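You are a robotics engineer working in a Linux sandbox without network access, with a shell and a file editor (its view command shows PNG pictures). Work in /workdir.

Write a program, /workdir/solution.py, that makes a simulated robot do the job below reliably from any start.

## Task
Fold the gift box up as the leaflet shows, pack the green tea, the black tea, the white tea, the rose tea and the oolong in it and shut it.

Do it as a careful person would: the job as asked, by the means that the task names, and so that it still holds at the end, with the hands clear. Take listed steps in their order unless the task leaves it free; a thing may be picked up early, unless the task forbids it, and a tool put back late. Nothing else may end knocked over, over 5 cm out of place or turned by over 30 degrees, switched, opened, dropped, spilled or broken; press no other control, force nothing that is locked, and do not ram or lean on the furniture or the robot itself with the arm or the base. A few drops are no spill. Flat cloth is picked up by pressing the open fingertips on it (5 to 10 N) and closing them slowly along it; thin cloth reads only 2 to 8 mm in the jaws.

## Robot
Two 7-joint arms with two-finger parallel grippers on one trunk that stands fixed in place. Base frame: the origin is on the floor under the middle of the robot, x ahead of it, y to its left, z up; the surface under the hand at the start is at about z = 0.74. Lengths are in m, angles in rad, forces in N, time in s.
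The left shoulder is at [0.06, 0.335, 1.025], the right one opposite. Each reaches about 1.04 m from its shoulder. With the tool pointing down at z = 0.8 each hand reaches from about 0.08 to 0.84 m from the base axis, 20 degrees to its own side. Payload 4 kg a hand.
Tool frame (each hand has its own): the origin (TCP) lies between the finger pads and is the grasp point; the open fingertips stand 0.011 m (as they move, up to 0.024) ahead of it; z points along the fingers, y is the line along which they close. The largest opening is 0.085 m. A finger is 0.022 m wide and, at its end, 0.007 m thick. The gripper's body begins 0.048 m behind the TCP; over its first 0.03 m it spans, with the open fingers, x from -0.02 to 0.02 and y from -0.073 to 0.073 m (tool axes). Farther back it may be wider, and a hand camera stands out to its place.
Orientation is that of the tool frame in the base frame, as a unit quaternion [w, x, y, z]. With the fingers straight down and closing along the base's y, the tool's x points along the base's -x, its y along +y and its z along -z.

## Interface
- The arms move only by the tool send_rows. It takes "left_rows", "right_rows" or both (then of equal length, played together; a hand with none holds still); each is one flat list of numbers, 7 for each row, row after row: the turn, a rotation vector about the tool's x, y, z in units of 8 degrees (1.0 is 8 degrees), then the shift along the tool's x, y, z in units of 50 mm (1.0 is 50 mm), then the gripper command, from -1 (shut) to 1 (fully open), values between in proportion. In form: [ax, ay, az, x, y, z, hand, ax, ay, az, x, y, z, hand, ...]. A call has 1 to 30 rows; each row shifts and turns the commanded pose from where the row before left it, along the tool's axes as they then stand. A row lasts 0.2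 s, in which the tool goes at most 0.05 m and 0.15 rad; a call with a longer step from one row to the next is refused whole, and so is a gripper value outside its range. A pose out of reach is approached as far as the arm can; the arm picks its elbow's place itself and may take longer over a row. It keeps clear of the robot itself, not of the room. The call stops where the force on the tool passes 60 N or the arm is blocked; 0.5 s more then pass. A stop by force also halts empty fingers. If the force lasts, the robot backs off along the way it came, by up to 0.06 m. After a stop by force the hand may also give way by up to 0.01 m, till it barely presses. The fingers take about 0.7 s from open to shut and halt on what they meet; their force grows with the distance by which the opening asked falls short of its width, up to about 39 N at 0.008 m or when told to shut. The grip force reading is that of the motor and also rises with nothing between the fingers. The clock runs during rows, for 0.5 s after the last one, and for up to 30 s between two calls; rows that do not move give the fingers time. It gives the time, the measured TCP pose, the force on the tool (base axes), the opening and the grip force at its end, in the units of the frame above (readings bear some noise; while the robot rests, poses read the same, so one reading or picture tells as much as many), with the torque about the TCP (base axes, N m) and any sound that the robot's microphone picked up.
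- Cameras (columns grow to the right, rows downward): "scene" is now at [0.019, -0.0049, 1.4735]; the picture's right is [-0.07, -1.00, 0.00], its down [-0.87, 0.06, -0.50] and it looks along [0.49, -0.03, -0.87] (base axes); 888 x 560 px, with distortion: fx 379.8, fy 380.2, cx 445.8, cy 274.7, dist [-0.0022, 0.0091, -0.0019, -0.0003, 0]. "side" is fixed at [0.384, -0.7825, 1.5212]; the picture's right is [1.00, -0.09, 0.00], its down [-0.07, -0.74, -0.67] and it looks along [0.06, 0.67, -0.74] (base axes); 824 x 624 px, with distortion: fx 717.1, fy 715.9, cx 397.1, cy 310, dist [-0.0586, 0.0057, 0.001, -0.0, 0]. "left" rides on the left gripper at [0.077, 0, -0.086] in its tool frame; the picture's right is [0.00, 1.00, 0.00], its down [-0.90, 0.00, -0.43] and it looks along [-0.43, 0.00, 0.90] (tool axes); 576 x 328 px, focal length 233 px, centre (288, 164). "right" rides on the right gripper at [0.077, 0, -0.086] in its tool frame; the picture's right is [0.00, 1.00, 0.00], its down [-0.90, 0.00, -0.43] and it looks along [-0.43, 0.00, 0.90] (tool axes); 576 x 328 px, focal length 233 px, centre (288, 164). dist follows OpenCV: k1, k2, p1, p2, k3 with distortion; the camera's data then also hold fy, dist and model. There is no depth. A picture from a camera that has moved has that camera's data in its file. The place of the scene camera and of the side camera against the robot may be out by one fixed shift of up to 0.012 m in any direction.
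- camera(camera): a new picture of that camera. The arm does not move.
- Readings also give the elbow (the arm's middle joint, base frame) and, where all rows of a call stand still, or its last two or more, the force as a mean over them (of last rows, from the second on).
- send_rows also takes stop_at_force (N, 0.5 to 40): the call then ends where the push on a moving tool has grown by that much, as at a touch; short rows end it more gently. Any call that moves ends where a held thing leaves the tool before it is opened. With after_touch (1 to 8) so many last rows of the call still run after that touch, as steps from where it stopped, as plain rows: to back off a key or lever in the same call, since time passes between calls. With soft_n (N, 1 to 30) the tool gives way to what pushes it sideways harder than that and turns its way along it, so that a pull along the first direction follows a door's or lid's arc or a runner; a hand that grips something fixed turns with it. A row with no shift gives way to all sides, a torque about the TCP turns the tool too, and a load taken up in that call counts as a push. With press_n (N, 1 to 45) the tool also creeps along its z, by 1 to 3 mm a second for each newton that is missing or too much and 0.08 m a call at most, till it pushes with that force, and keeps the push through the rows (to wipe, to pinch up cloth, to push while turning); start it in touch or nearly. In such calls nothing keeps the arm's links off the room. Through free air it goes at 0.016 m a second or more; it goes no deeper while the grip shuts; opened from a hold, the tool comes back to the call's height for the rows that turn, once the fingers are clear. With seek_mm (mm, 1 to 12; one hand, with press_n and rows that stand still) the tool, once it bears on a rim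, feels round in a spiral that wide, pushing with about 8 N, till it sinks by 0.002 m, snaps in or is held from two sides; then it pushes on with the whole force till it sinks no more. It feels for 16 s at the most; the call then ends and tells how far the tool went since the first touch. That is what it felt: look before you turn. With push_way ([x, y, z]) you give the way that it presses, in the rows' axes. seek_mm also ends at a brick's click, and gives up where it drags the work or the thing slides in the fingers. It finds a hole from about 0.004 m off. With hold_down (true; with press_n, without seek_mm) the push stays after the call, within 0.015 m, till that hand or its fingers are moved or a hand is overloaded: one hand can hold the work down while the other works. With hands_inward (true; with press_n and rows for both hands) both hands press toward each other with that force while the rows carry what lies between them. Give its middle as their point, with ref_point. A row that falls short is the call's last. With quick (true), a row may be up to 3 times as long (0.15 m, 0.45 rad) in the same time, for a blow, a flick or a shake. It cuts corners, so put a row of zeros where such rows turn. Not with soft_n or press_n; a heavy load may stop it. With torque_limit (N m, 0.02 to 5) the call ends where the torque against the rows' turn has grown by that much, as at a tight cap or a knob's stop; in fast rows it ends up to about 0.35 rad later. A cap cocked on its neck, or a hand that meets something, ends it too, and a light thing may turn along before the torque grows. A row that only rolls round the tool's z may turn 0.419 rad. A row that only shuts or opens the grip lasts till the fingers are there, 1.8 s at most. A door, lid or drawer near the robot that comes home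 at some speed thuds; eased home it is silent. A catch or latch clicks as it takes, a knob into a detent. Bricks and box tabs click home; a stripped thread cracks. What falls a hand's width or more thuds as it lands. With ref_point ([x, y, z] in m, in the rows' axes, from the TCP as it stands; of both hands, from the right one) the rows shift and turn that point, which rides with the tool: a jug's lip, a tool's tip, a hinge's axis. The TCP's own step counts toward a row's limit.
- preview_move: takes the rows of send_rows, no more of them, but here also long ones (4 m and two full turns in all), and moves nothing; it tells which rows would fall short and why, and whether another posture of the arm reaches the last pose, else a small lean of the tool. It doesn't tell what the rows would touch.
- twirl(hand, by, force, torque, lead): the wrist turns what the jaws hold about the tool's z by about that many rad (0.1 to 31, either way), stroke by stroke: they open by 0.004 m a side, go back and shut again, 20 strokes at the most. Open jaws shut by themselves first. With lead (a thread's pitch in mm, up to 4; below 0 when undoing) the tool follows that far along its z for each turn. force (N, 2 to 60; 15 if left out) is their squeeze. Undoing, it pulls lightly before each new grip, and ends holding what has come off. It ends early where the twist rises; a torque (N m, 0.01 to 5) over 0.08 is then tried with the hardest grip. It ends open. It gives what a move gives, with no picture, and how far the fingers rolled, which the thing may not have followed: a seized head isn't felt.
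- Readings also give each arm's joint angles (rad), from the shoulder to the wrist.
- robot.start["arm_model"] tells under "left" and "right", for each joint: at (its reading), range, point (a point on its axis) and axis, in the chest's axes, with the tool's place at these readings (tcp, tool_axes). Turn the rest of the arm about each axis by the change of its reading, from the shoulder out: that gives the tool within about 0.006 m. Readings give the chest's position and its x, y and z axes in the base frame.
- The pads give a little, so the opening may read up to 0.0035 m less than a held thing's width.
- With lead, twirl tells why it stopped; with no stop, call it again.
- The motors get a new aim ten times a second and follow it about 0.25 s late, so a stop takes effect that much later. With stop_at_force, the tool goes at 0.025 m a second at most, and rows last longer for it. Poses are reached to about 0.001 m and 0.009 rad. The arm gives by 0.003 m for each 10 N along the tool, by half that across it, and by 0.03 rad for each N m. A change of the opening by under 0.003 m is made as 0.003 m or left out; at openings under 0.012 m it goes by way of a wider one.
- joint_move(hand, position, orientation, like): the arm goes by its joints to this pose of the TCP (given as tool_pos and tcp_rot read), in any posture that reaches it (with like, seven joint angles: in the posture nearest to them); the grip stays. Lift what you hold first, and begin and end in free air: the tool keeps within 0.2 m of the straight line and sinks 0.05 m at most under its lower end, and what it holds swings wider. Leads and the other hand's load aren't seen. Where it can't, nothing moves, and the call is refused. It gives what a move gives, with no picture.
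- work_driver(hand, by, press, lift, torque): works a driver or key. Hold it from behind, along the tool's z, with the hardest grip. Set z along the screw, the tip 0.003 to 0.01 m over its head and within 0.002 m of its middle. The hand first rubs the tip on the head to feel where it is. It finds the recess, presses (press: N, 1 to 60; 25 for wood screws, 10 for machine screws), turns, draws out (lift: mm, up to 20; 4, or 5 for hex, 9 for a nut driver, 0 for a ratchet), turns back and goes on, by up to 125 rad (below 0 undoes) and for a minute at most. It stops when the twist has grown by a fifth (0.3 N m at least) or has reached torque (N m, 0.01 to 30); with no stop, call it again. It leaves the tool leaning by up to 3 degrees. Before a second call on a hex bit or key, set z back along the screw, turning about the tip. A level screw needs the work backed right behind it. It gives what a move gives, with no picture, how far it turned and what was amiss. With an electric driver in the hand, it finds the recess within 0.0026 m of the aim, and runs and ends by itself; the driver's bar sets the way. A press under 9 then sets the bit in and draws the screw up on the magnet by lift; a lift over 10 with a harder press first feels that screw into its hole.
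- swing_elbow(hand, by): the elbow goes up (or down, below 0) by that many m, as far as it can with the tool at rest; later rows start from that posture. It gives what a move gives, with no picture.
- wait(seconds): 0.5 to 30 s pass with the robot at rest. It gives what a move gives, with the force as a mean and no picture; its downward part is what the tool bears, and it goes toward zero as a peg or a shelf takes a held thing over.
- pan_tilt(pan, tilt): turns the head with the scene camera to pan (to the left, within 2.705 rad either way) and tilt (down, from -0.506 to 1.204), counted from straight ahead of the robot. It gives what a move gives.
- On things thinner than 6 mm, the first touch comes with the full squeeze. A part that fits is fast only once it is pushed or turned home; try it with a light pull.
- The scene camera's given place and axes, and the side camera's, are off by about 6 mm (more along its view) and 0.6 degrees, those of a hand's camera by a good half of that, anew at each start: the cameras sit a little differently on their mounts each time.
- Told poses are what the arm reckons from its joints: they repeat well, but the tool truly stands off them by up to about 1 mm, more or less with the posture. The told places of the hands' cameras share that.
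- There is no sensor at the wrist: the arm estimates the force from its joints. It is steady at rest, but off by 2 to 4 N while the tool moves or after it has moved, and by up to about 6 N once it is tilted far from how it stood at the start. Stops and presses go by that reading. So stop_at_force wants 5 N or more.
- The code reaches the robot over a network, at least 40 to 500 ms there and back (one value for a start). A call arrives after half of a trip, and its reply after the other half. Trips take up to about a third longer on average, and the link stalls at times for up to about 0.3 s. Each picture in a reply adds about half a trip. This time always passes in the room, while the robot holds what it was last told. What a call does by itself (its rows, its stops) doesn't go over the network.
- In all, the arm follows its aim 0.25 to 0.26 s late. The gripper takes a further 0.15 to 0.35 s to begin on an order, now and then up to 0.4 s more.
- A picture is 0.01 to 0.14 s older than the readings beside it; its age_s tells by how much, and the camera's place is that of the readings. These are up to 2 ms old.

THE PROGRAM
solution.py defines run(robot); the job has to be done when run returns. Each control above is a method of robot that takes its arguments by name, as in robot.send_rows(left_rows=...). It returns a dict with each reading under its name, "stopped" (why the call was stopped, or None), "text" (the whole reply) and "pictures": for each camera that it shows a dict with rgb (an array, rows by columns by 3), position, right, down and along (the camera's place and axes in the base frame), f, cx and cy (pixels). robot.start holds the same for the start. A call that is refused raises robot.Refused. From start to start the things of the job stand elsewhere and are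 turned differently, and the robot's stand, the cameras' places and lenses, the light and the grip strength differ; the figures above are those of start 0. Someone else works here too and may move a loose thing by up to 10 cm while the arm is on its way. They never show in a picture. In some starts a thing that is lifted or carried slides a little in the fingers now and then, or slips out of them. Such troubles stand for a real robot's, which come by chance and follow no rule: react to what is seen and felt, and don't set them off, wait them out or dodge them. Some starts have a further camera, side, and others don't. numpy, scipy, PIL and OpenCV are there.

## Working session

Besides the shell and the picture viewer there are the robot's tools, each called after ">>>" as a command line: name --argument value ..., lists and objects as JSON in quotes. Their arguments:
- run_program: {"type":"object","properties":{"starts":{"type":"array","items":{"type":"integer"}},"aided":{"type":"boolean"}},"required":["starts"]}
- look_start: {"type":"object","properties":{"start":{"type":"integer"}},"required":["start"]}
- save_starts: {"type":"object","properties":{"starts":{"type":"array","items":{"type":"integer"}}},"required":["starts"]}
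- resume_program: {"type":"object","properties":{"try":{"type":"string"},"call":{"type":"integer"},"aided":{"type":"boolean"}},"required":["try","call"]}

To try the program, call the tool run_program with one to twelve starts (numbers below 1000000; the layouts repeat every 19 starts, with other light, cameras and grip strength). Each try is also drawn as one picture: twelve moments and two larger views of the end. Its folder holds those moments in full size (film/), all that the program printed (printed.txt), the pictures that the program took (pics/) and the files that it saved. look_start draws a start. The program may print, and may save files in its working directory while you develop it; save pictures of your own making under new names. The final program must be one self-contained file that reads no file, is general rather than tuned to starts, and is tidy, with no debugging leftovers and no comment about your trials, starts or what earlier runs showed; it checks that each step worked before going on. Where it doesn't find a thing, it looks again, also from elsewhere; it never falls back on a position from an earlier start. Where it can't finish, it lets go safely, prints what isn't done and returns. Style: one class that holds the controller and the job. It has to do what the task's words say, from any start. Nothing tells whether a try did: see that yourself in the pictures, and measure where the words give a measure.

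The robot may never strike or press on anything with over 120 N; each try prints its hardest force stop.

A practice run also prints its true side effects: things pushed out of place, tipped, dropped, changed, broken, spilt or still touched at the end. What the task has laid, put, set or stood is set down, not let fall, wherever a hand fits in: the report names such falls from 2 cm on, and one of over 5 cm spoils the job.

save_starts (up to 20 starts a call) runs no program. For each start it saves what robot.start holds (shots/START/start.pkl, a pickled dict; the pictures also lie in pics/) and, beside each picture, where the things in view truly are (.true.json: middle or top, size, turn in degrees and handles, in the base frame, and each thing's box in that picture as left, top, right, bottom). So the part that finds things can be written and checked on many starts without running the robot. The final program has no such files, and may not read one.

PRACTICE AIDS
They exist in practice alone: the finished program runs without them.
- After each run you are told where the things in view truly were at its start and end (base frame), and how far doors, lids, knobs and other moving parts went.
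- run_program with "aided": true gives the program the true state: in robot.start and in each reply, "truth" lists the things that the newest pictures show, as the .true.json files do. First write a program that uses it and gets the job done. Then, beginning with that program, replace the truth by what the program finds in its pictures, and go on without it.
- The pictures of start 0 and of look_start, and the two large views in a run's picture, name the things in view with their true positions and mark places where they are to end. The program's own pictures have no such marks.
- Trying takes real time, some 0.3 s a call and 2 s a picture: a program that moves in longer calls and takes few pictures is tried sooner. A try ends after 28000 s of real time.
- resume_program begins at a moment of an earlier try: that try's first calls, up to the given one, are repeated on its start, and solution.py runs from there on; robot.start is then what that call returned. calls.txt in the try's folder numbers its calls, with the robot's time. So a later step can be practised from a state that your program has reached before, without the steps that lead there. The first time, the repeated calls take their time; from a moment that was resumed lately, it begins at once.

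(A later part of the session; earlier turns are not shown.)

>>> run_program --starts '[81,82,83,84,85,86,87]'

```text
start 81: the program ran to its end; ended at 817 s after 408 calls; force stops 0; side effects: none; picture: runs/118_start81/film.png
truly, at the start (base frame, m): gift box middle [0.409, -0.12, 0.741], turned -89.0 degrees; green tea middle [0.479, 0.141, 0.748], turned -113.0 degrees; gift box inside top [0.41, -0.12, 0.743], turned -89.0 degrees; black tea middle [0.392, 0.184, 0.748], turned -13.0 degrees; white tea middle [0.311, 0.141, 0.748], turned -151.0 degrees; rose tea middle [0.297, -0.299, 0.748], turned -27.0 degrees; oolong middle [0.457, -0.391, 0.748], turned -77.0 degrees; gift box right side middle [0.41, -0.233, 0.741], turned to 0.0 degrees (shut 90.0, open 0.0); gift box left side middle [0.407, -0.007, 0.741], turned to 0.0 degrees (shut 90.0, open 0.0); gift box left back ear middle [0.51, -0.006, 0.741], turned to 0.0 degrees (shut 90.0, open 0.0); gift box right back ear middle [0.512, -0.232, 0.741], turned to 0.0 degrees (shut 90.0, open 0.0); gift box right front ear middle [0.305, -0.234, 0.741], turned to -0.0 degrees (shut 90.0, open 0.0); gift box left front ear middle [0.302, -0.009, 0.741], turned to -0.0 degrees (shut 90.0, open 0.0); gift box left lid wing middle [0.611, -0.014, 0.741], turned to 0.0 degrees (shut 90.0, open 0.0); gift box right lid wing middle [0.614, -0.221, 0.741], turned to 0.0 degrees (shut 90.0, open 0.0); gift box back wall middle [0.512, -0.119, 0.741], turned to -0.0 degrees (shut 90.0, open 0.0)
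truly, at the end (base frame, m): gift box middle [0.416, -0.054, 0.741], turned -90.0 degrees; green tea middle [0.42, -0.055, 0.751], turned -90.0 degrees; gift box inside top [0.418, -0.054, 0.743], turned -90.0 degrees; black tea middle [0.45, -0.001, 0.751], turned 0.0 degrees; white tea middle [0.387, 0.0, 0.751], turned -180.0 degrees; rose tea middle [0.449, -0.107, 0.751], turned 0.0 degrees; oolong middle [0.389, -0.107, 0.751], turned -89.0 degrees; gift box left lid wing middle [0.421, 0.033, 0.768], turned to 89.2 degrees (shut 90.0, open 0.0); gift box left side middle [0.416, 0.038, 0.763], turned to 89.2 degrees (shut 90.0, open 0.0); gift box right lid wing middle [0.421, -0.142, 0.768], turned to 88.2 degrees (shut 90.0, open 0.0); gift box right side middle [0.416, -0.146, 0.763], turned to 89.2 degrees (shut 90.0, open 0.0); gift box left back ear middle [0.495, 0.013, 0.763], turned to 89.4 degrees (shut 90.0, open 0.0); gift box right back ear middle [0.495, -0.122, 0.763], turned to 89.4 degrees (shut 90.0, open 0.0); gift box left front ear middle [0.338, 0.01, 0.763], turned to 89.5 degrees (shut 90.0, open 0.0); gift box right front ear middle [0.338, -0.119, 0.763], turned to 89.5 degrees (shut 90.0, open 0.0); gift box lid middle [0.423, -0.054, 0.784], turned to 93.1 degrees (shut 90.0, open 0.0)
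truly, parts that move: gift box right side turns from 90 (shut) to 0 (open) degrees: 0 at the start, 0 to 152.2 on the way, 89.2 at the end; gift box left side turns from 90 (shut) to 0 (open) degrees: 0 at the start, 0 to 152.2 on the way, 89.2 at the end; gift box left back ear turns from 90 (shut) to 0 (open) degrees: 0 at the start, -49.8 to 165.8 on the way, 89.4 at the end; gift box right back ear turns from 90 (shut) to 0 (open) degrees: 0 at the start, -50 to 164.6 on the way, 89.4 at the end; gift box right front ear turns from 90 (shut) to 0 (open) degrees: -0 at the start, -50 to 171.8 on the way, 89.5 at the end; gift box left front ear turns from 90 (shut) to 0 (open) degrees: -0 at the start, -49.9 to 172 on the way, 89.5 at the end; gift box left lid wing turns from 90 (shut) to 0 (open) degrees: 0 at the start, 0 to 155.3 on the way, 89.2 at the end; gift box right lid wing turns from 90 (shut) to 0 (open) degrees: 0 at the start, 0 to 153.6 on the way, 88.2 at the end
The box is folded, packed and shut.

start 82: the program ran to its end; ended at 772 s after 405 calls; force stops 0; side effects: none; picture: runs/118_start82/film.png
truly, at the start (base frame, m): gift box middle [0.498, -0.086, 0.741], turned -138.0 degrees; green tea middle [0.342, 0.153, 0.748], turned -107.0 degrees; gift box inside top [0.499, -0.087, 0.743], turned -138.0 degrees; black tea middle [0.624, 0.229, 0.748], turned 102.0 degrees; white tea middle [0.396, 0.31, 0.748], turned 66.0 degrees; rose tea middle [0.32, -0.185, 0.748], turned 165.0 degrees; oolong middle [0.421, -0.323, 0.748], turned 7.0 degrees; gift box right back ear middle [0.483, -0.238, 0.741], turned to 0.0 degrees (shut 90.0, open 0.0); gift box back wall middle [0.567, -0.162, 0.741], turned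 to -0.0 degrees (shut 90.0, open 0.0); gift box right side middle [0.414, -0.162, 0.741], turned to 0.0 degrees (shut 90.0, open 0.0); gift box right lid wing middle [0.558, -0.306, 0.741], turned to 0.0 degrees (shut 90.0, open 0.0); gift box left front ear middle [0.51, 0.068, 0.741], turned to -0.0 degrees (shut 90.0, open 0.0); gift box lid middle [0.633, -0.235, 0.741], turned to 0.0 degrees (shut 90.0, open 0.0); gift box inner wall middle [0.395, 0.027, 0.741], turned to 0.0 degrees (shut 90.0, open 0.0); gift box left back ear middle [0.65, -0.086, 0.741], turned to 0.0 degrees (shut 90.0, open 0.0); gift box right front ear middle [0.343, -0.084, 0.741], turned to -0.0 degrees (shut 90.0, open 0.0)
truly, at the end (base frame, m): gift box middle [0.418, -0.055, 0.741], turned -90.0 degrees; green tea middle [0.421, -0.054, 0.751], turned -90.0 degrees; gift box inside top [0.42, -0.055, 0.743], turned -90.0 degrees; black tea middle [0.45, 0.0, 0.751], turned 90.0 degrees; white tea middle [0.389, -0.001, 0.751], turned 90.0 degrees; rose tea middle [0.451, -0.108, 0.751], turned -179.0 degrees; oolong middle [0.389, -0.109, 0.751], turned 0.0 degrees; gift box right lid wing middle [0.422, -0.142, 0.768], turned to 89.5 degrees (shut 90.0, open 0.0); gift box left lid wing middle [0.422, 0.033, 0.768], turned to 88.7 degrees (shut 90.0, open 0.0); gift box right side middle [0.418, -0.146, 0.763], turned to 89.2 degrees (shut 90.0, open 0.0); gift box left side middle [0.418, 0.037, 0.763], turned to 89.2 degrees (shut 90.0, open 0.0); gift box right back ear middle [0.497, -0.122, 0.763], turned to 89.3 degrees (shut 90.0, open 0.0); gift box left back ear middle [0.496, 0.013, 0.763], turned to 89.3 degrees (shut 90.0, open 0.0); gift box right front ear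 middle [0.34, -0.119, 0.763], turned to 89.5 degrees (shut 90.0, open 0.0); gift box left front ear middle [0.339, 0.01, 0.763], turned to 89.5 degrees (shut 90.0, open 0.0); gift box lid middle [0.425, -0.055, 0.784], turned to 93.2 degrees (shut 90.0, open 0.0)
truly, parts that move: gift box right back ear turns from 90 (shut) to 0 (open) degrees: 0 at the start, -60.6 to 164.6 on the way, 89.3 at the end; gift box back wall turns from 90 (shut) to 0 (open) degrees: -0 at the start, -0.1 to 90.7 on the way, 87 at the end; gift box right side turns from 90 (shut) to 0 (open) degrees: 0 at the start, 0 to 155.3 on the way, 89.2 at the end; gift box right lid wing turns from 90 (shut) to 0 (open) degrees: 0 at the start, 0 to 156.5 on the way, 89.5 at the end; gift box left front ear turns from 90 (shut) to 0 (open) degrees: -0 at the start, -55.4 to 167.9 on the way, 89.5 at the end; gift box lid turns from 90 (shut) to 0 (open) degrees: 0 at the start, -0.1 to 93.2 on the way, 93.2 at the end; gift box inner wall turns from 90 (shut) to 0 (open) degrees: 0 at the start, -0.5 to 108.6 on the way, 88.5 at the end; gift box left back ear turns from 90 (shut) to 0 (open) degrees: 0 at the start, -55.4 to 162.7 on the way, 89.3 at the end
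pack the rose tea: the rose tea is no longer there
The box is folded, packed and shut.

start 83: the program ran to its end; ended at 718 s after 406 calls; force stops 0; side effects: none; picture: runs/118_start83/film.png
truly, at the start (base frame, m): gift box middle [0.453, 0.01, 0.741], turned -64.0 degrees; green tea middle [0.583, 0.365, 0.748], turned -164.0 degrees; gift box inside top [0.455, 0.011, 0.743], turned -64.0 degrees; black tea middle [0.432, 0.232, 0.748], turned 55.0 degrees; white tea middle [0.533, 0.25, 0.748], turned -22.0 degrees; rose tea middle [0.566, -0.332, 0.748], turned 157.0 degrees; oolong middle [0.658, -0.125, 0.748], turned -130.0 degrees; gift box right side middle [0.502, -0.092, 0.741], turned to 0.0 degrees (shut 90.0, open 0.0); gift box left lid wing middle [0.592, 0.192, 0.741], turned to 0.0 degrees (shut 90.0, open 0.0); gift box left back ear middle [0.496, 0.156, 0.741], turned to 0.0 degrees (shut 90.0, open 0.0); gift box right front ear middle [0.407, -0.137, 0.741], turned to -0.0 degrees (shut 90.0, open 0.0); gift box right back ear middle [0.594, -0.047, 0.741], turned to 0.0 degrees (shut 90.0, open 0.0); gift box lid middle [0.634, 0.098, 0.741], turned to 0.0 degrees (shut 90.0, open 0.0); gift box left side middle [0.404, 0.112, 0.741], turned to 0.0 degrees (shut 90.0, open 0.0); gift box back wall middle [0.546, 0.055, 0.741], turned to -0.0 degrees (shut 90.0, open 0.0); gift box front wall middle [0.36, -0.035, 0.741], turned to -0.0 degrees (shut 90.0, open 0.0)
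truly, at the end (base frame, m): gift box middle [0.418, -0.053, 0.741], turned -90.0 degrees; green tea middle [0.421, -0.053, 0.751], turned -179.0 degrees; gift box inside top [0.42, -0.053, 0.743], turned -90.0 degrees; black tea middle [0.451, 0.0, 0.751], turned 91.0 degrees; white tea middle [0.389, 0.002, 0.751], turned 1.0 degrees; rose tea middle [0.452, -0.106, 0.751], turned -180.0 degrees; oolong middle [0.391, -0.108, 0.751], turned -90.0 degrees; gift box left lid wing middle [0.422, 0.035, 0.769], turned to 88.6 degrees (shut 90.0, open 0.0); gift box left side middle [0.417, 0.039, 0.763], turned to 89.3 degrees (shut 90.0, open 0.0); gift box right lid wing middle [0.423, -0.14, 0.769], turned to 87.8 degrees (shut 90.0, open 0.0); gift box right side middle [0.418, -0.145, 0.763], turned to 89.3 degrees (shut 90.0, open 0.0); gift box left back ear middle [0.496, 0.015, 0.763], turned to 89.3 degrees (shut 90.0, open 0.0); gift box right back ear middle [0.497, -0.12, 0.763], turned to 89.3 degrees (shut 90.0, open 0.0); gift box left front ear middle [0.339, 0.012, 0.763], turned to 89.5 degrees (shut 90.0, open 0.0); gift box right front ear middle [0.34, -0.118, 0.763], turned to 89.5 degrees (shut 90.0, open 0.0); gift box lid middle [0.425, -0.053, 0.785], turned to 92.7 degrees (shut 90.0, open 0.0)
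truly, parts that move: gift box right side turns from 90 (shut) to 0 (open) degrees: 0 at the start, 0 to 147.7 on the way, 89.3 at the end; gift box left lid wing turns from 90 (shut) to 0 (open) degrees: 0 at the start, 0 to 155 on the way, 88.6 at the end; gift box left back ear turns from 90 (shut) to 0 (open) degrees: 0 at the start, -45.7 to 165.9 on the way, 89.3 at the end; gift box right front ear turns from 90 (shut) to 0 (open) degrees: -0 at the start, -32 to 172 on the way, 89.5 at the end; gift box right back ear turns from 90 (shut) to 0 (open) degrees: 0 at the start, -31.9 to 166.5 on the way, 89.3 at the end; gift box lid turns from 90 (shut) to 0 (open) degrees: 0 at the start, -0.1 to 92.7 on the way, 92.7 at the end; gift box left side turns from 90 (shut) to 0 (open) degrees: 0 at the start, 0 to 151.1 on the way, 89.3 at the end; gift box back wall turns from 90 (shut) to 0 (open) degrees: -0 at the start, -0.1 to 90.7 on the way, 87 at the end
The box is folded, packed and shut.

start 84: the program ran to its end; ended at 799 s after 383 calls; force stops 0; side effects: none; picture: runs/118_start84/film.png
truly, at the start (base frame, m): gift box middle [0.355, 0.021, 0.741], turned -96.0 degrees; green tea middle [0.353, 0.386, 0.748], turned 90.0 degrees; gift box inside top [0.357, 0.021, 0.743], turned -96.0 degrees; black tea middle [0.516, 0.228, 0.748], turned -21.0 degrees; white tea middle [0.408, 0.212, 0.748], turned 135.0 degrees; rose tea middle [0.289, -0.293, 0.748], turned -51.0 degrees; oolong middle [0.39, -0.188, 0.748], turned 128.0 degrees; gift box right lid wing middle [0.546, -0.104, 0.741], turned to 0.0 degrees (shut 90.0, open 0.0); gift box right back ear middle [0.445, -0.102, 0.741], turned to 0.0 degrees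 (shut 90.0, open 0.0); gift box left back ear middle [0.47, 0.122, 0.741], turned to 0.0 degrees (shut 90.0, open 0.0); gift box left side middle [0.368, 0.134, 0.741], turned to 0.0 degrees (shut 90.0, open 0.0); gift box lid middle [0.555, -0.001, 0.741], turned to 0.0 degrees (shut 90.0, open 0.0); gift box left lid wing middle [0.57, 0.101, 0.741], turned to 0.0 degrees (shut 90.0, open 0.0); gift box back wall middle [0.458, 0.01, 0.741], turned to -0.0 degrees (shut 90.0, open 0.0); gift box right side middle [0.343, -0.091, 0.741], turned to 0.0 degrees (shut 90.0, open 0.0); gift box lid flap middle [0.648, -0.012, 0.741], turned to 0.0 degrees (shut 90.0, open 0.0)
truly, at the end (base frame, m): gift box middle [0.417, -0.056, 0.741], turned -89.0 degrees; green tea middle [0.422, -0.055, 0.751], turned 91.0 degrees; gift box inside top [0.419, -0.056, 0.743], turned -89.0 degrees; black tea middle [0.45, -0.002, 0.751], turned 0.0 degrees; white tea middle [0.388, -0.003, 0.751], turned -180.0 degrees; rose tea middle [0.451, -0.107, 0.751], turned 1.0 degrees; oolong middle [0.389, -0.109, 0.751], turned 91.0 degrees; gift box right lid wing middle [0.423, -0.143, 0.768], turned to 88.9 degrees (shut 90.0, open 0.0); gift box right side middle [0.418, -0.148, 0.763], turned to 89.1 degrees (shut 90.0, open 0.0); gift box left lid wing middle [0.421, 0.032, 0.768], turned to 88.5 degrees (shut 90.0, open 0.0); gift box left side middle [0.417, 0.036, 0.763], turned to 89.1 degrees (shut 90.0, open 0.0); gift box left back ear middle [0.495, 0.012, 0.763], turned to 89.3 degrees (shut 90.0, open 0.0); gift box right back ear middle [0.497, -0.122, 0.763], turned to 89.3 degrees (shut 90.0, open 0.0); gift box right front ear middle [0.34, -0.121, 0.763], turned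 to 89.5 degrees (shut 90.0, open 0.0); gift box left front ear middle [0.338, 0.008, 0.763], turned to 89.5 degrees (shut 90.0, open 0.0); gift box lid middle [0.425, -0.056, 0.785], turned to 92.8 degrees (shut 90.0, open 0.0)
truly, parts that move: gift box right lid wing turns from 90 (shut) to 0 (open) degrees: 0 at the start, 0 to 154.9 on the way, 88.9 at the end; gift box right back ear turns from 90 (shut) to 0 (open) degrees: 0 at the start, -50.5 to 168.3 on the way, 89.3 at the end; gift box left back ear turns from 90 (shut) to 0 (open) degrees: 0 at the start, -54.2 to 162.4 on the way, 89.3 at the end; gift box left side turns from 90 (shut) to 0 (open) degrees: 0 at the start, 0 to 153.4 on the way, 89.1 at the end; gift box lid turns from 90 (shut) to 0 (open) degrees: 0 at the start, -0.1 to 92.8 on the way, 92.8 at the end; gift box left lid wing turns from 90 (shut) to 0 (open) degrees: 0 at the start, 0 to 154.3 on the way, 88.5 at the end; gift box back wall turns from 90 (shut) to 0 (open) degrees: -0 at the start, -0.1 to 90.7 on the way, 87 at the end; gift box right side turns from 90 (shut) to 0 (open) degrees: 0 at the start, 0 to 152.4 on the way, 89.1 at the end
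The box is folded, packed and shut.

start 85: the program ran to its end; ended at 711 s after 404 calls; force stops 0; side effects: none; picture: runs/118_start85/film.png
truly, at the start (base frame, m): gift box middle [0.619, 0.017, 0.741], turned -13.0 degrees; green tea middle [0.391, 0.313, 0.748], turned 127.0 degrees; gift box inside top [0.619, 0.019, 0.743], turned -13.0 degrees; black tea middle [0.362, 0.109, 0.748], turned 55.0 degrees; white tea middle [0.357, 0.188, 0.748], turned 77.0 degrees; rose tea middle [0.565, -0.356, 0.748], turned 156.0 degrees; oolong middle [0.394, -0.329, 0.748], turned -4.0 degrees; gift box inner wall middle [0.585, -0.132, 0.741], turned to 0.0 degrees (shut 90.0, open 0.0); gift box wall top middle [0.59, -0.108, 0.741], turned to -0.0 degrees (shut 90.0, open 0.0); gift box left front ear middle [0.485, -0.06, 0.741], turned to -0.0 degrees (shut 90.0, open 0.0); gift box front wall middle [0.596, -0.084, 0.741], turned to -0.0 degrees (shut 90.0, open 0.0); gift box left lid wing middle [0.564, 0.239, 0.741], turned to 0.0 degrees (shut 90.0, open 0.0); gift box left back ear middle [0.532, 0.142, 0.741], turned to 0.0 degrees (shut 90.0, open 0.0); gift box lid middle [0.664, 0.213, 0.741], turned to 0.0 degrees (shut 90.0, open 0.0); gift box left side middle [0.509, 0.043, 0.741], turned to 0.0 degrees (shut 90.0, open 0.0); gift box back wall middle [0.642, 0.118, 0.741], turned to -0.0 degrees (shut 90.0, open 0.0)
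truly, at the end (base frame, m): gift box middle [0.417, -0.055, 0.741], turned -90.0 degrees; green tea middle [0.421, -0.054, 0.751], turned 90.0 degrees; gift box inside top [0.419, -0.055, 0.743], turned -90.0 degrees; black tea middle [0.45, -0.001, 0.751], turned 90.0 degrees; white tea middle [0.388, -0.001, 0.751], turned 90.0 degrees; rose tea middle [0.452, -0.107, 0.751], turned -180.0 degrees; oolong middle [0.389, -0.108, 0.751], turned 1.0 degrees; gift box left lid wing middle [0.421, 0.033, 0.769], turned to 87.3 degrees (shut 90.0, open 0.0); gift box right lid wing middle [0.421, -0.142, 0.769], turned to 89.8 degrees (shut 90.0, open 0.0); gift box left side middle [0.417, 0.037, 0.763], turned to 89.2 degrees (shut 90.0, open 0.0); gift box right side middle [0.417, -0.147, 0.763], turned to 89.2 degrees (shut 90.0, open 0.0); gift box left back ear middle [0.496, 0.012, 0.763], turned to 89.3 degrees (shut 90.0, open 0.0); gift box right back ear middle [0.495, -0.123, 0.763], turned to 89.3 degrees (shut 90.0, open 0.0); gift box left front ear middle [0.339, 0.01, 0.763], turned to 89.5 degrees (shut 90.0, open 0.0); gift box right front ear middle [0.338, -0.119, 0.763], turned to 89.5 degrees (shut 90.0, open 0.0); gift box lid middle [0.424, -0.055, 0.785], turned to 92.5 degrees (shut 90.0, open 0.0)
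truly, parts that move: gift box inner wall turns from 90 (shut) to 0 (open) degrees: 0 at the start, 0 to 108.7 on the way, 88.7 at the end; gift box wall top turns from 90 (shut) to 0 (open) degrees: -0 at the start, -0 to 98.2 on the way, 90.3 at the end; gift box left front ear turns from 90 (shut) to 0 (open) degrees: -0 at the start, -46.4 to 168.1 on the way, 89.5 at the end; gift box front wall turns from 90 (shut) to 0 (open) degrees: -0 at the start, -0 to 90.6 on the way, 89.3 at the end; gift box left lid wing turns from 90 (shut) to 0 (open) degrees: 0 at the start, 0 to 151.2 on the way, 87.3 at the end; gift box left back ear turns from 90 (shut) to 0 (open) degrees: 0 at the start, -46.4 to 166.9 on the way, 89.3 at the end; gift box lid turns from 90 (shut) to 0 (open) degrees: 0 at the start, 0 to 92.5 on the way, 92.5 at the end; gift box left side turns from 90 (shut) to 0 (open) degrees: 0 at the start, -0.1 to 151.3 on the way, 89.2 at the end
The box is folded, packed and shut.

start 86: the program ran to its end; ended at 694 s after 396 calls; force stops 0; side effects: none; picture: runs/118_start86/film.png
truly, at the start (base frame, m): gift box middle [0.394, -0.016, 0.741], turned -113.0 degrees; green tea middle [0.31, 0.222, 0.748], turned 122.0 degrees; gift box inside top [0.396, -0.017, 0.743], turned -113.0 degrees; black tea middle [0.645, 0.281, 0.748], turned -97.0 degrees; white tea middle [0.444, 0.392, 0.748], turned 11.0 degrees; rose tea middle [0.656, -0.258, 0.748], turned 167.0 degrees; oolong middle [0.42, -0.289, 0.748], turned 34.0 degrees; gift box right back ear middle [0.445, -0.16, 0.741], turned to 0.0 degrees (shut 90.0, open 0.0); gift box right side middle [0.35, -0.12, 0.741], turned to 0.0 degrees (shut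 90.0, open 0.0); gift box back wall middle [0.489, -0.056, 0.741], turned to -0.0 degrees (shut 90.0, open 0.0); gift box right lid wing middle [0.542, -0.19, 0.741], turned to 0.0 degrees (shut 90.0, open 0.0); gift box left side middle [0.438, 0.088, 0.741], turned to 0.0 degrees (shut 90.0, open 0.0); gift box lid middle [0.58, -0.094, 0.741], turned to 0.0 degrees (shut 90.0, open 0.0); gift box left back ear middle [0.532, 0.048, 0.741], turned to 0.0 degrees (shut 90.0, open 0.0); gift box left front ear middle [0.341, 0.129, 0.741], turned to -0.0 degrees (shut 90.0, open 0.0); gift box right front ear middle [0.253, -0.079, 0.741], turned to -0.0 degrees (shut 90.0, open 0.0)
truly, at the end (base frame, m): gift box middle [0.418, -0.054, 0.741], turned -90.0 degrees; green tea middle [0.421, -0.055, 0.751], turned 90.0 degrees; gift box inside top [0.419, -0.054, 0.743], turned -90.0 degrees; black tea middle [0.45, -0.002, 0.751], turned -90.0 degrees; white tea middle [0.388, -0.002, 0.751], turned 1.0 degrees; rose tea middle [0.451, -0.108, 0.751], turned -180.0 degrees; oolong middle [0.389, -0.107, 0.751], turned 1.0 degrees; gift box left lid wing middle [0.422, 0.033, 0.768], turned to 87.3 degrees (shut 90.0, open 0.0); gift box left side middle [0.417, 0.038, 0.763], turned to 89.1 degrees (shut 90.0, open 0.0); gift box right lid wing middle [0.422, -0.142, 0.768], turned to 89.2 degrees (shut 90.0, open 0.0); gift box right side middle [0.418, -0.146, 0.763], turned to 89.1 degrees (shut 90.0, open 0.0); gift box left back ear middle [0.496, 0.014, 0.763], turned to 89.3 degrees (shut 90.0, open 0.0); gift box right back ear middle [0.497, -0.121, 0.763], turned to 89.3 degrees (shut 90.0, open 0.0); gift box left front ear middle [0.339, 0.01, 0.763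], turned to 89.5 degrees (shut 90.0, open 0.0); gift box right front ear middle [0.34, -0.119, 0.763], turned to 89.5 degrees (shut 90.0, open 0.0); gift box lid middle [0.425, -0.054, 0.785], turned to 92.8 degrees (shut 90.0, open 0.0)
truly, parts that move: gift box right back ear turns from 90 (shut) to 0 (open) degrees: 0 at the start, -50.6 to 165.2 on the way, 89.3 at the end; gift box right side turns from 90 (shut) to 0 (open) degrees: 0 at the start, 0 to 152.4 on the way, 89.1 at the end; gift box back wall turns from 90 (shut) to 0 (open) degrees: -0 at the start, -0.1 to 90.7 on the way, 87 at the end; gift box right lid wing turns from 90 (shut) to 0 (open) degrees: 0 at the start, 0 to 156.1 on the way, 89.2 at the end; gift box left side turns from 90 (shut) to 0 (open) degrees: 0 at the start, 0 to 151.1 on the way, 89.1 at the end; gift box lid turns from 90 (shut) to 0 (open) degrees: 0 at the start, -0.1 to 92.8 on the way, 92.8 at the end; gift box left back ear turns from 90 (shut) to 0 (open) degrees: 0 at the start, -45.6 to 162.5 on the way, 89.3 at the end; gift box left front ear turns from 90 (shut) to 0 (open) degrees: -0 at the start, -45.7 to 161.5 on the way, 89.5 at the end
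The box is folded, packed and shut.

start 87: the program ran to its end; ended at 679 s after 393 calls; force stops 0; side effects: none; picture: runs/118_start87/film.png
truly, at the start (base frame, m): gift box middle [0.498, -0.049, 0.741], turned -99.0 degrees; green tea middle [0.467, 0.198, 0.748], turned 161.0 degrees; gift box inside top [0.5, -0.049, 0.743], turned -99.0 degrees; black tea middle [0.356, 0.189, 0.748], turned -17.0 degrees; white tea middle [0.59, 0.149, 0.748], turned 6.0 degrees; rose tea middle [0.307, -0.208, 0.748], turned 119.0 degrees; oolong middle [0.455, -0.281, 0.748], turned -111.0 degrees; gift box right side middle [0.481, -0.16, 0.741], turned to 0.0 degrees (shut 90.0, open 0.0); gift box right back ear middle [0.583, -0.176, 0.741], turned to 0.0 degrees (shut 90.0, open 0.0); gift box left side middle [0.516, 0.063, 0.741], turned to 0.0 degrees (shut 90.0, open 0.0); gift box left front ear middle [0.412, 0.079, 0.741], turned to -0.0 degrees (shut 90.0, open 0.0); gift box right front ear middle [0.377, -0.144, 0.741], turned to -0.0 degrees (shut 90.0, open 0.0); gift box back wall middle [0.601, -0.064, 0.741], turned to -0.0 degrees (shut 90.0, open 0.0); gift box right lid wing middle [0.684, -0.182, 0.741], turned to 0.0 degrees (shut 90.0, open 0.0); gift box left back ear middle [0.617, 0.047, 0.741], turned to 0.0 degrees (shut 90.0, open 0.0); gift box front wall middle [0.396, -0.033, 0.741], turned to -0.0 degrees (shut 90.0, open 0.0)
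truly, at the end (base frame, m): gift box middle [0.417, -0.054, 0.741], turned -90.0 degrees; green tea middle [0.421, -0.055, 0.751], turned -180.0 degrees; gift box inside top [0.419, -0.054, 0.743], turned -90.0 degrees; black tea middle [0.453, -0.002, 0.751], turned 1.0 degrees; rose tea middle [0.452, -0.105, 0.751], turned 91.0 degrees; oolong middle [0.39, -0.107, 0.751], turned -90.0 degrees; gift box left lid wing middle [0.421, 0.033, 0.768], turned to 88.0 degrees (shut 90.0, open 0.0); gift box left side middle [0.417, 0.037, 0.763], turned to 89.2 degrees (shut 90.0, open 0.0); gift box right lid wing middle [0.422, -0.142, 0.768], turned to 88.1 degrees (shut 90.0, open 0.0); gift box right side middle [0.418, -0.146, 0.763], turned to 89.2 degrees (shut 90.0, open 0.0); gift box left back ear middle [0.495, 0.014, 0.763], turned to 89.3 degrees (shut 90.0, open 0.0); gift box right back ear middle [0.496, -0.121, 0.763], turned to 89.3 degrees (shut 90.0, open 0.0); gift box left front ear middle [0.338, 0.01, 0.763], turned to 89.5 degrees (shut 90.0, open 0.0); gift box right front ear middle [0.339, -0.12, 0.763], turned to 89.5 degrees (shut 90.0, open 0.0); gift box lid middle [0.424, -0.054, 0.784], turned to 93.3 degrees (shut 90.0, open 0.0); gift box back wall middle [0.5, -0.054, 0.763], turned to 87.0 degrees (shut 90.0, open 0.0)
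truly, parts that move: gift box right side turns from 90 (shut) to 0 (open) degrees: 0 at the start, -0.1 to 149 on the way, 89.2 at the end; gift box right back ear turns from 90 (shut) to 0 (open) degrees: 0 at the start, -37.3 to 165.5 on the way, 89.3 at the end; gift box left side turns from 90 (shut) to 0 (open) degrees: 0 at the start, -0.1 to 157.3 on the way, 89.2 at the end; gift box left front ear turns from 90 (shut) to 0 (open) degrees: -0 at the start, -67.2 to 165.9 on the way, 89.5 at the end; gift box right front ear turns from 90 (shut) to 0 (open) degrees: -0 at the start, -37.4 to 164.9 on the way, 89.5 at the end; gift box back wall turns from 90 (shut) to 0 (open) degrees: -0 at the start, -0.1 to 90.6 on the way, 87 at the end; gift box right lid wing turns from 90 (shut) to 0 (open) degrees: 0 at the start, 0 to 154.1 on the way, 88.1 at the end; gift box left back ear turns from 90 (shut) to 0 (open) degrees: 0 at the start, -67.1 to 166.3 on the way, 89.3 at the end
pack the black tea: the black tea is no longer there
The box is folded, packed and shut.
```

```bash
cd /workdir; cat v/motion.py
```

```text
    # ------------------------------------------------------------------ moving

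    def measured(self, hand):
        w, x, y, z = self.reply[hand + "_tcp_rot"]
        return (1000 * np.array(self.reply[hand + "_tool_pos"]),
                Rotation.from_quat([x, y, z, w]).as_matrix())

    def opening(self, hand):
        return 1000 * self.reply[hand + "_grip_width"]

    def force(self, hand):
        """Force on the hand, in the axes of the box."""
        return np.array(self.reply[hand + "_force"]) @ yawed(self.pose[2])

    def at(self, point, rot, opening=0, rows=1, offset=(0, 0, 0), frame=None):
        """Waypoint that puts the middle of the fingertips, or a point offset from it in the
        tool's axes, at a point of the box frame (or of another one)."""
        frame = self.pose if frame is None else frame
        rot = yawed(frame[2]) @ rot
        lead = np.array([0, 0, finger_length(opening)]) + offset
        return placed(frame, point) - rot @ lead, rot, opening, rows

    def ball_at(self, centre, rot, rows=1):
        """Waypoint for the centre of the shut fingertips' rounding."""
        return self.at(centre, rot, 0, rows, offset=(0, 0, -TIP_RADIUS))

    def still(self, hand, seconds):
        return (*self.aim[hand], round(seconds / 0.2))

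    def plan(self, hand, way, step):
        """Rows that lead through the waypoints, each with the aim at which it ends."""
        place, rot, _ = self.aim[hand]
        rows = []
        for goal, goal_rot, opening, least in way:
            spin = Rotation.from_matrix(rot.T @ goal_rot).as_rotvec(degrees=True)
            count = int(np.ceil(max(least, np.linalg.norm(goal - place) / step,
                                    np.linalg.norm(spin) / 8) - 1e-6))
            shift = (goal - place) / count
            for _ in range(count):
                row = [*(spin / count / 8), *(shift @ rot / 50), 2 * opening / OPEN - 1]
                place = place + shift
                rot = rot @ Rotation.from_rotvec(spin / count, degrees=True).as_matrix()
                rows.append((row, (place, rot, opening)))
        return rows

    def move(self, ways, step=45):
        """Play the waypoints of one or both hands; raises RuntimeError if they fall short."""
        plans = {hand: self.plan(hand, way, step) for hand, way in ways.items()}
        length = max(map(len, plans.values()))
        for rows in plans.values():
            row, aim = rows[-1]
            rows += [([0] * 6 + row[6:], aim)] * (length - len(rows))
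        for first in range(0, length, 30):
            self.reply = self.robot.send_rows(**{
                hand + "_rows": [float(x) for row, _ in rows[first:first + 30] for x in row]
                for hand, rows in plans.items()})
            why = self.reply["stopped"]
            self.clicks += str(self.reply.get("heard")).count("click")
            if not why and "out of reach" not in self.reply["text"]:
                for hand, rows in plans.items():
                    self.aim[hand] = rows[first:first + 30][-1][1]
                continue
            row = re.search(r"row (\d+)", why or "")
            index = min(first + (int(row.group(1)) - 1 if row else 0), length - 1)
            rest = {hand: [(*aim, 1) for _, aim in plans[hand][index:]] if hand in plans
                    else [self.still(hand, 0.2)] for hand in HANDS}
            for hand in HANDS if why else plans:
                self.aim[hand] = (*self.measured(hand), rest[hand][0][2])
            if why and "left the tool" in why and not self.carrying:
                return self.move(rest, step)    # only a panel has slid off a finger
            raise RuntimeError(why or "a pose is out of reach")

    def go(self, hand, *way, step=45):
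        self.move({hand: way}, step)

    def swing(self, hand, goal):
        """Waypoints to a goal in free air: the wrist turns the way that it has room for, and passes
        in front of its shoulder."""
        def azimuth(rot):
            middle = 180 + 135 * SIGN[hand]
            upright = Rotation.align_vectors([[0, 0, -1]], [rot[:, 2]])[0].as_matrix() @ rot
            return middle + wrapped(np.degrees(np.arctan2(upright[1, 0], upright[0, 0])) - middle)

        place, rot, _ = self.aim[hand]
        start, end = azimuth(rot), azimuth(goal[1])
        rots = [rot, goal[1]] if abs(end - start) < 120 else [rot, hand_down((start + end) / 2), goal[1]]
        turns = Slerp(np.linspace(0, 1, len(rots)), Rotation.from_matrix(rots))
        way = []
        for part in (0.25, 0.5, 0.75):
            spot, rot = place + part * (goal[0] - place), turns(part).as_matrix()
            while np.linalg.norm(spot - WRIST * rot[:, 2] - SHOULDER[hand]) < REACH[0] + 10:
                spot[0] += 5
            way.append((spot, rot, goal[2], 1))
        return way + [goal]

    def approach(self, goals):
        """Bring hands through free air to the waypoints from which their work begins."""
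        self.move({hand: self.swing(hand, goal) for hand, goal in goals.items()})
        for hand in goals:
            self.trim(hand)

    def trim(self, hand):
        """Draw the aim of a free hand halfway to its reading, since the sum of many rows drifts."""
        (place, rot, opening), (read_place, read_rot) = self.aim[hand], self.measured(hand)
        rot = Rotation.from_matrix([rot, read_rot]).mean().as_matrix()
        self.aim[hand] = ((place + read_place) / 2, rot, opening)

    @staticmethod
    def parked(hand):
        """Waypoint high at the hand's own side, from where its camera looks at the box."""
        side = SIGN[hand]
        return np.array([450, BOX_Y + 275 * side, 960]), hand_down(180 + 90 * side, 58, 90 * side), OPEN, 1

    def park(self):
        rises = {}
        for hand, (place, rot, opening) in self.aim.items():
            if place[2] < TABLE + 130:
                rises[hand] = [(np.array([*place[:2], TABLE + 130]), rot, opening, 1)]
        if rises:
            with suppress(RuntimeError):    # a stretched arm rises only part of the way
                self.move(rises)
        with suppress(RuntimeError):        # a twisted arm gets there only by its joints
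            self.approach({hand: self.parked(hand) for hand in HANDS})
        for hand in HANDS:
            if self.is_twisted(hand) or dist(self.aim[hand][0], self.parked(hand)[0]) > 10:
                self.park_by_joints(hand)

    def is_twisted(self, hand):
        """Whether a free arm has its elbow inward or its wrist flipped over."""
        return np.abs(np.subtract(self.reply[hand + "_joint angles"], POSTURE[hand])).max() > 1.8

    def park_by_joints(self, hand):
        place, rot, _, _ = self.parked(hand)
        x, y, z, w = Rotation.from_matrix(rot).as_quat().tolist()
        with suppress(self.robot.Refused):
            self.reply = self.robot.joint_move(hand=hand, position=(place / 1000).tolist(),
                                               orientation=[w, x, y, z], like=list(POSTURE[hand]))
            self.aim[hand] = (*self.measured(hand), OPEN)

    def back_off(self):
        """After a move has fallen short, let go and draw both hands back along their fingers."""
        for hand in HANDS:
            place, rot = self.measured(hand)
            opening = min(OPEN, self.opening(hand) + 15)
            with suppress(RuntimeError):
                self.go(hand, (place, rot, opening, 4), (place - 60 * rot[:, 2], rot, opening, 3))

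    def hold_down(self, hand, u, v, rot, force, shove=(0, 0)):
        """Press the card on the table with the shut fingertips, with a set sideways force too."""
        self.go(hand, self.at((u, v, 8), rot), self.at((u, v, 8), rot), step=25)
        free = self.force(hand)
        point = np.array([u, v, 4.3 - force / 2.4])
        for attempt in range(4):
            self.go(hand, self.at(point, rot, rows=1 if attempt else 3))
            excess = self.force(hand) - free - (-shove[0], -shove[1], force)
            if np.abs(excess).max() < 3:
                break
            point += np.clip(excess / (1.5, 1.5, 2.3), -6, 6)
```

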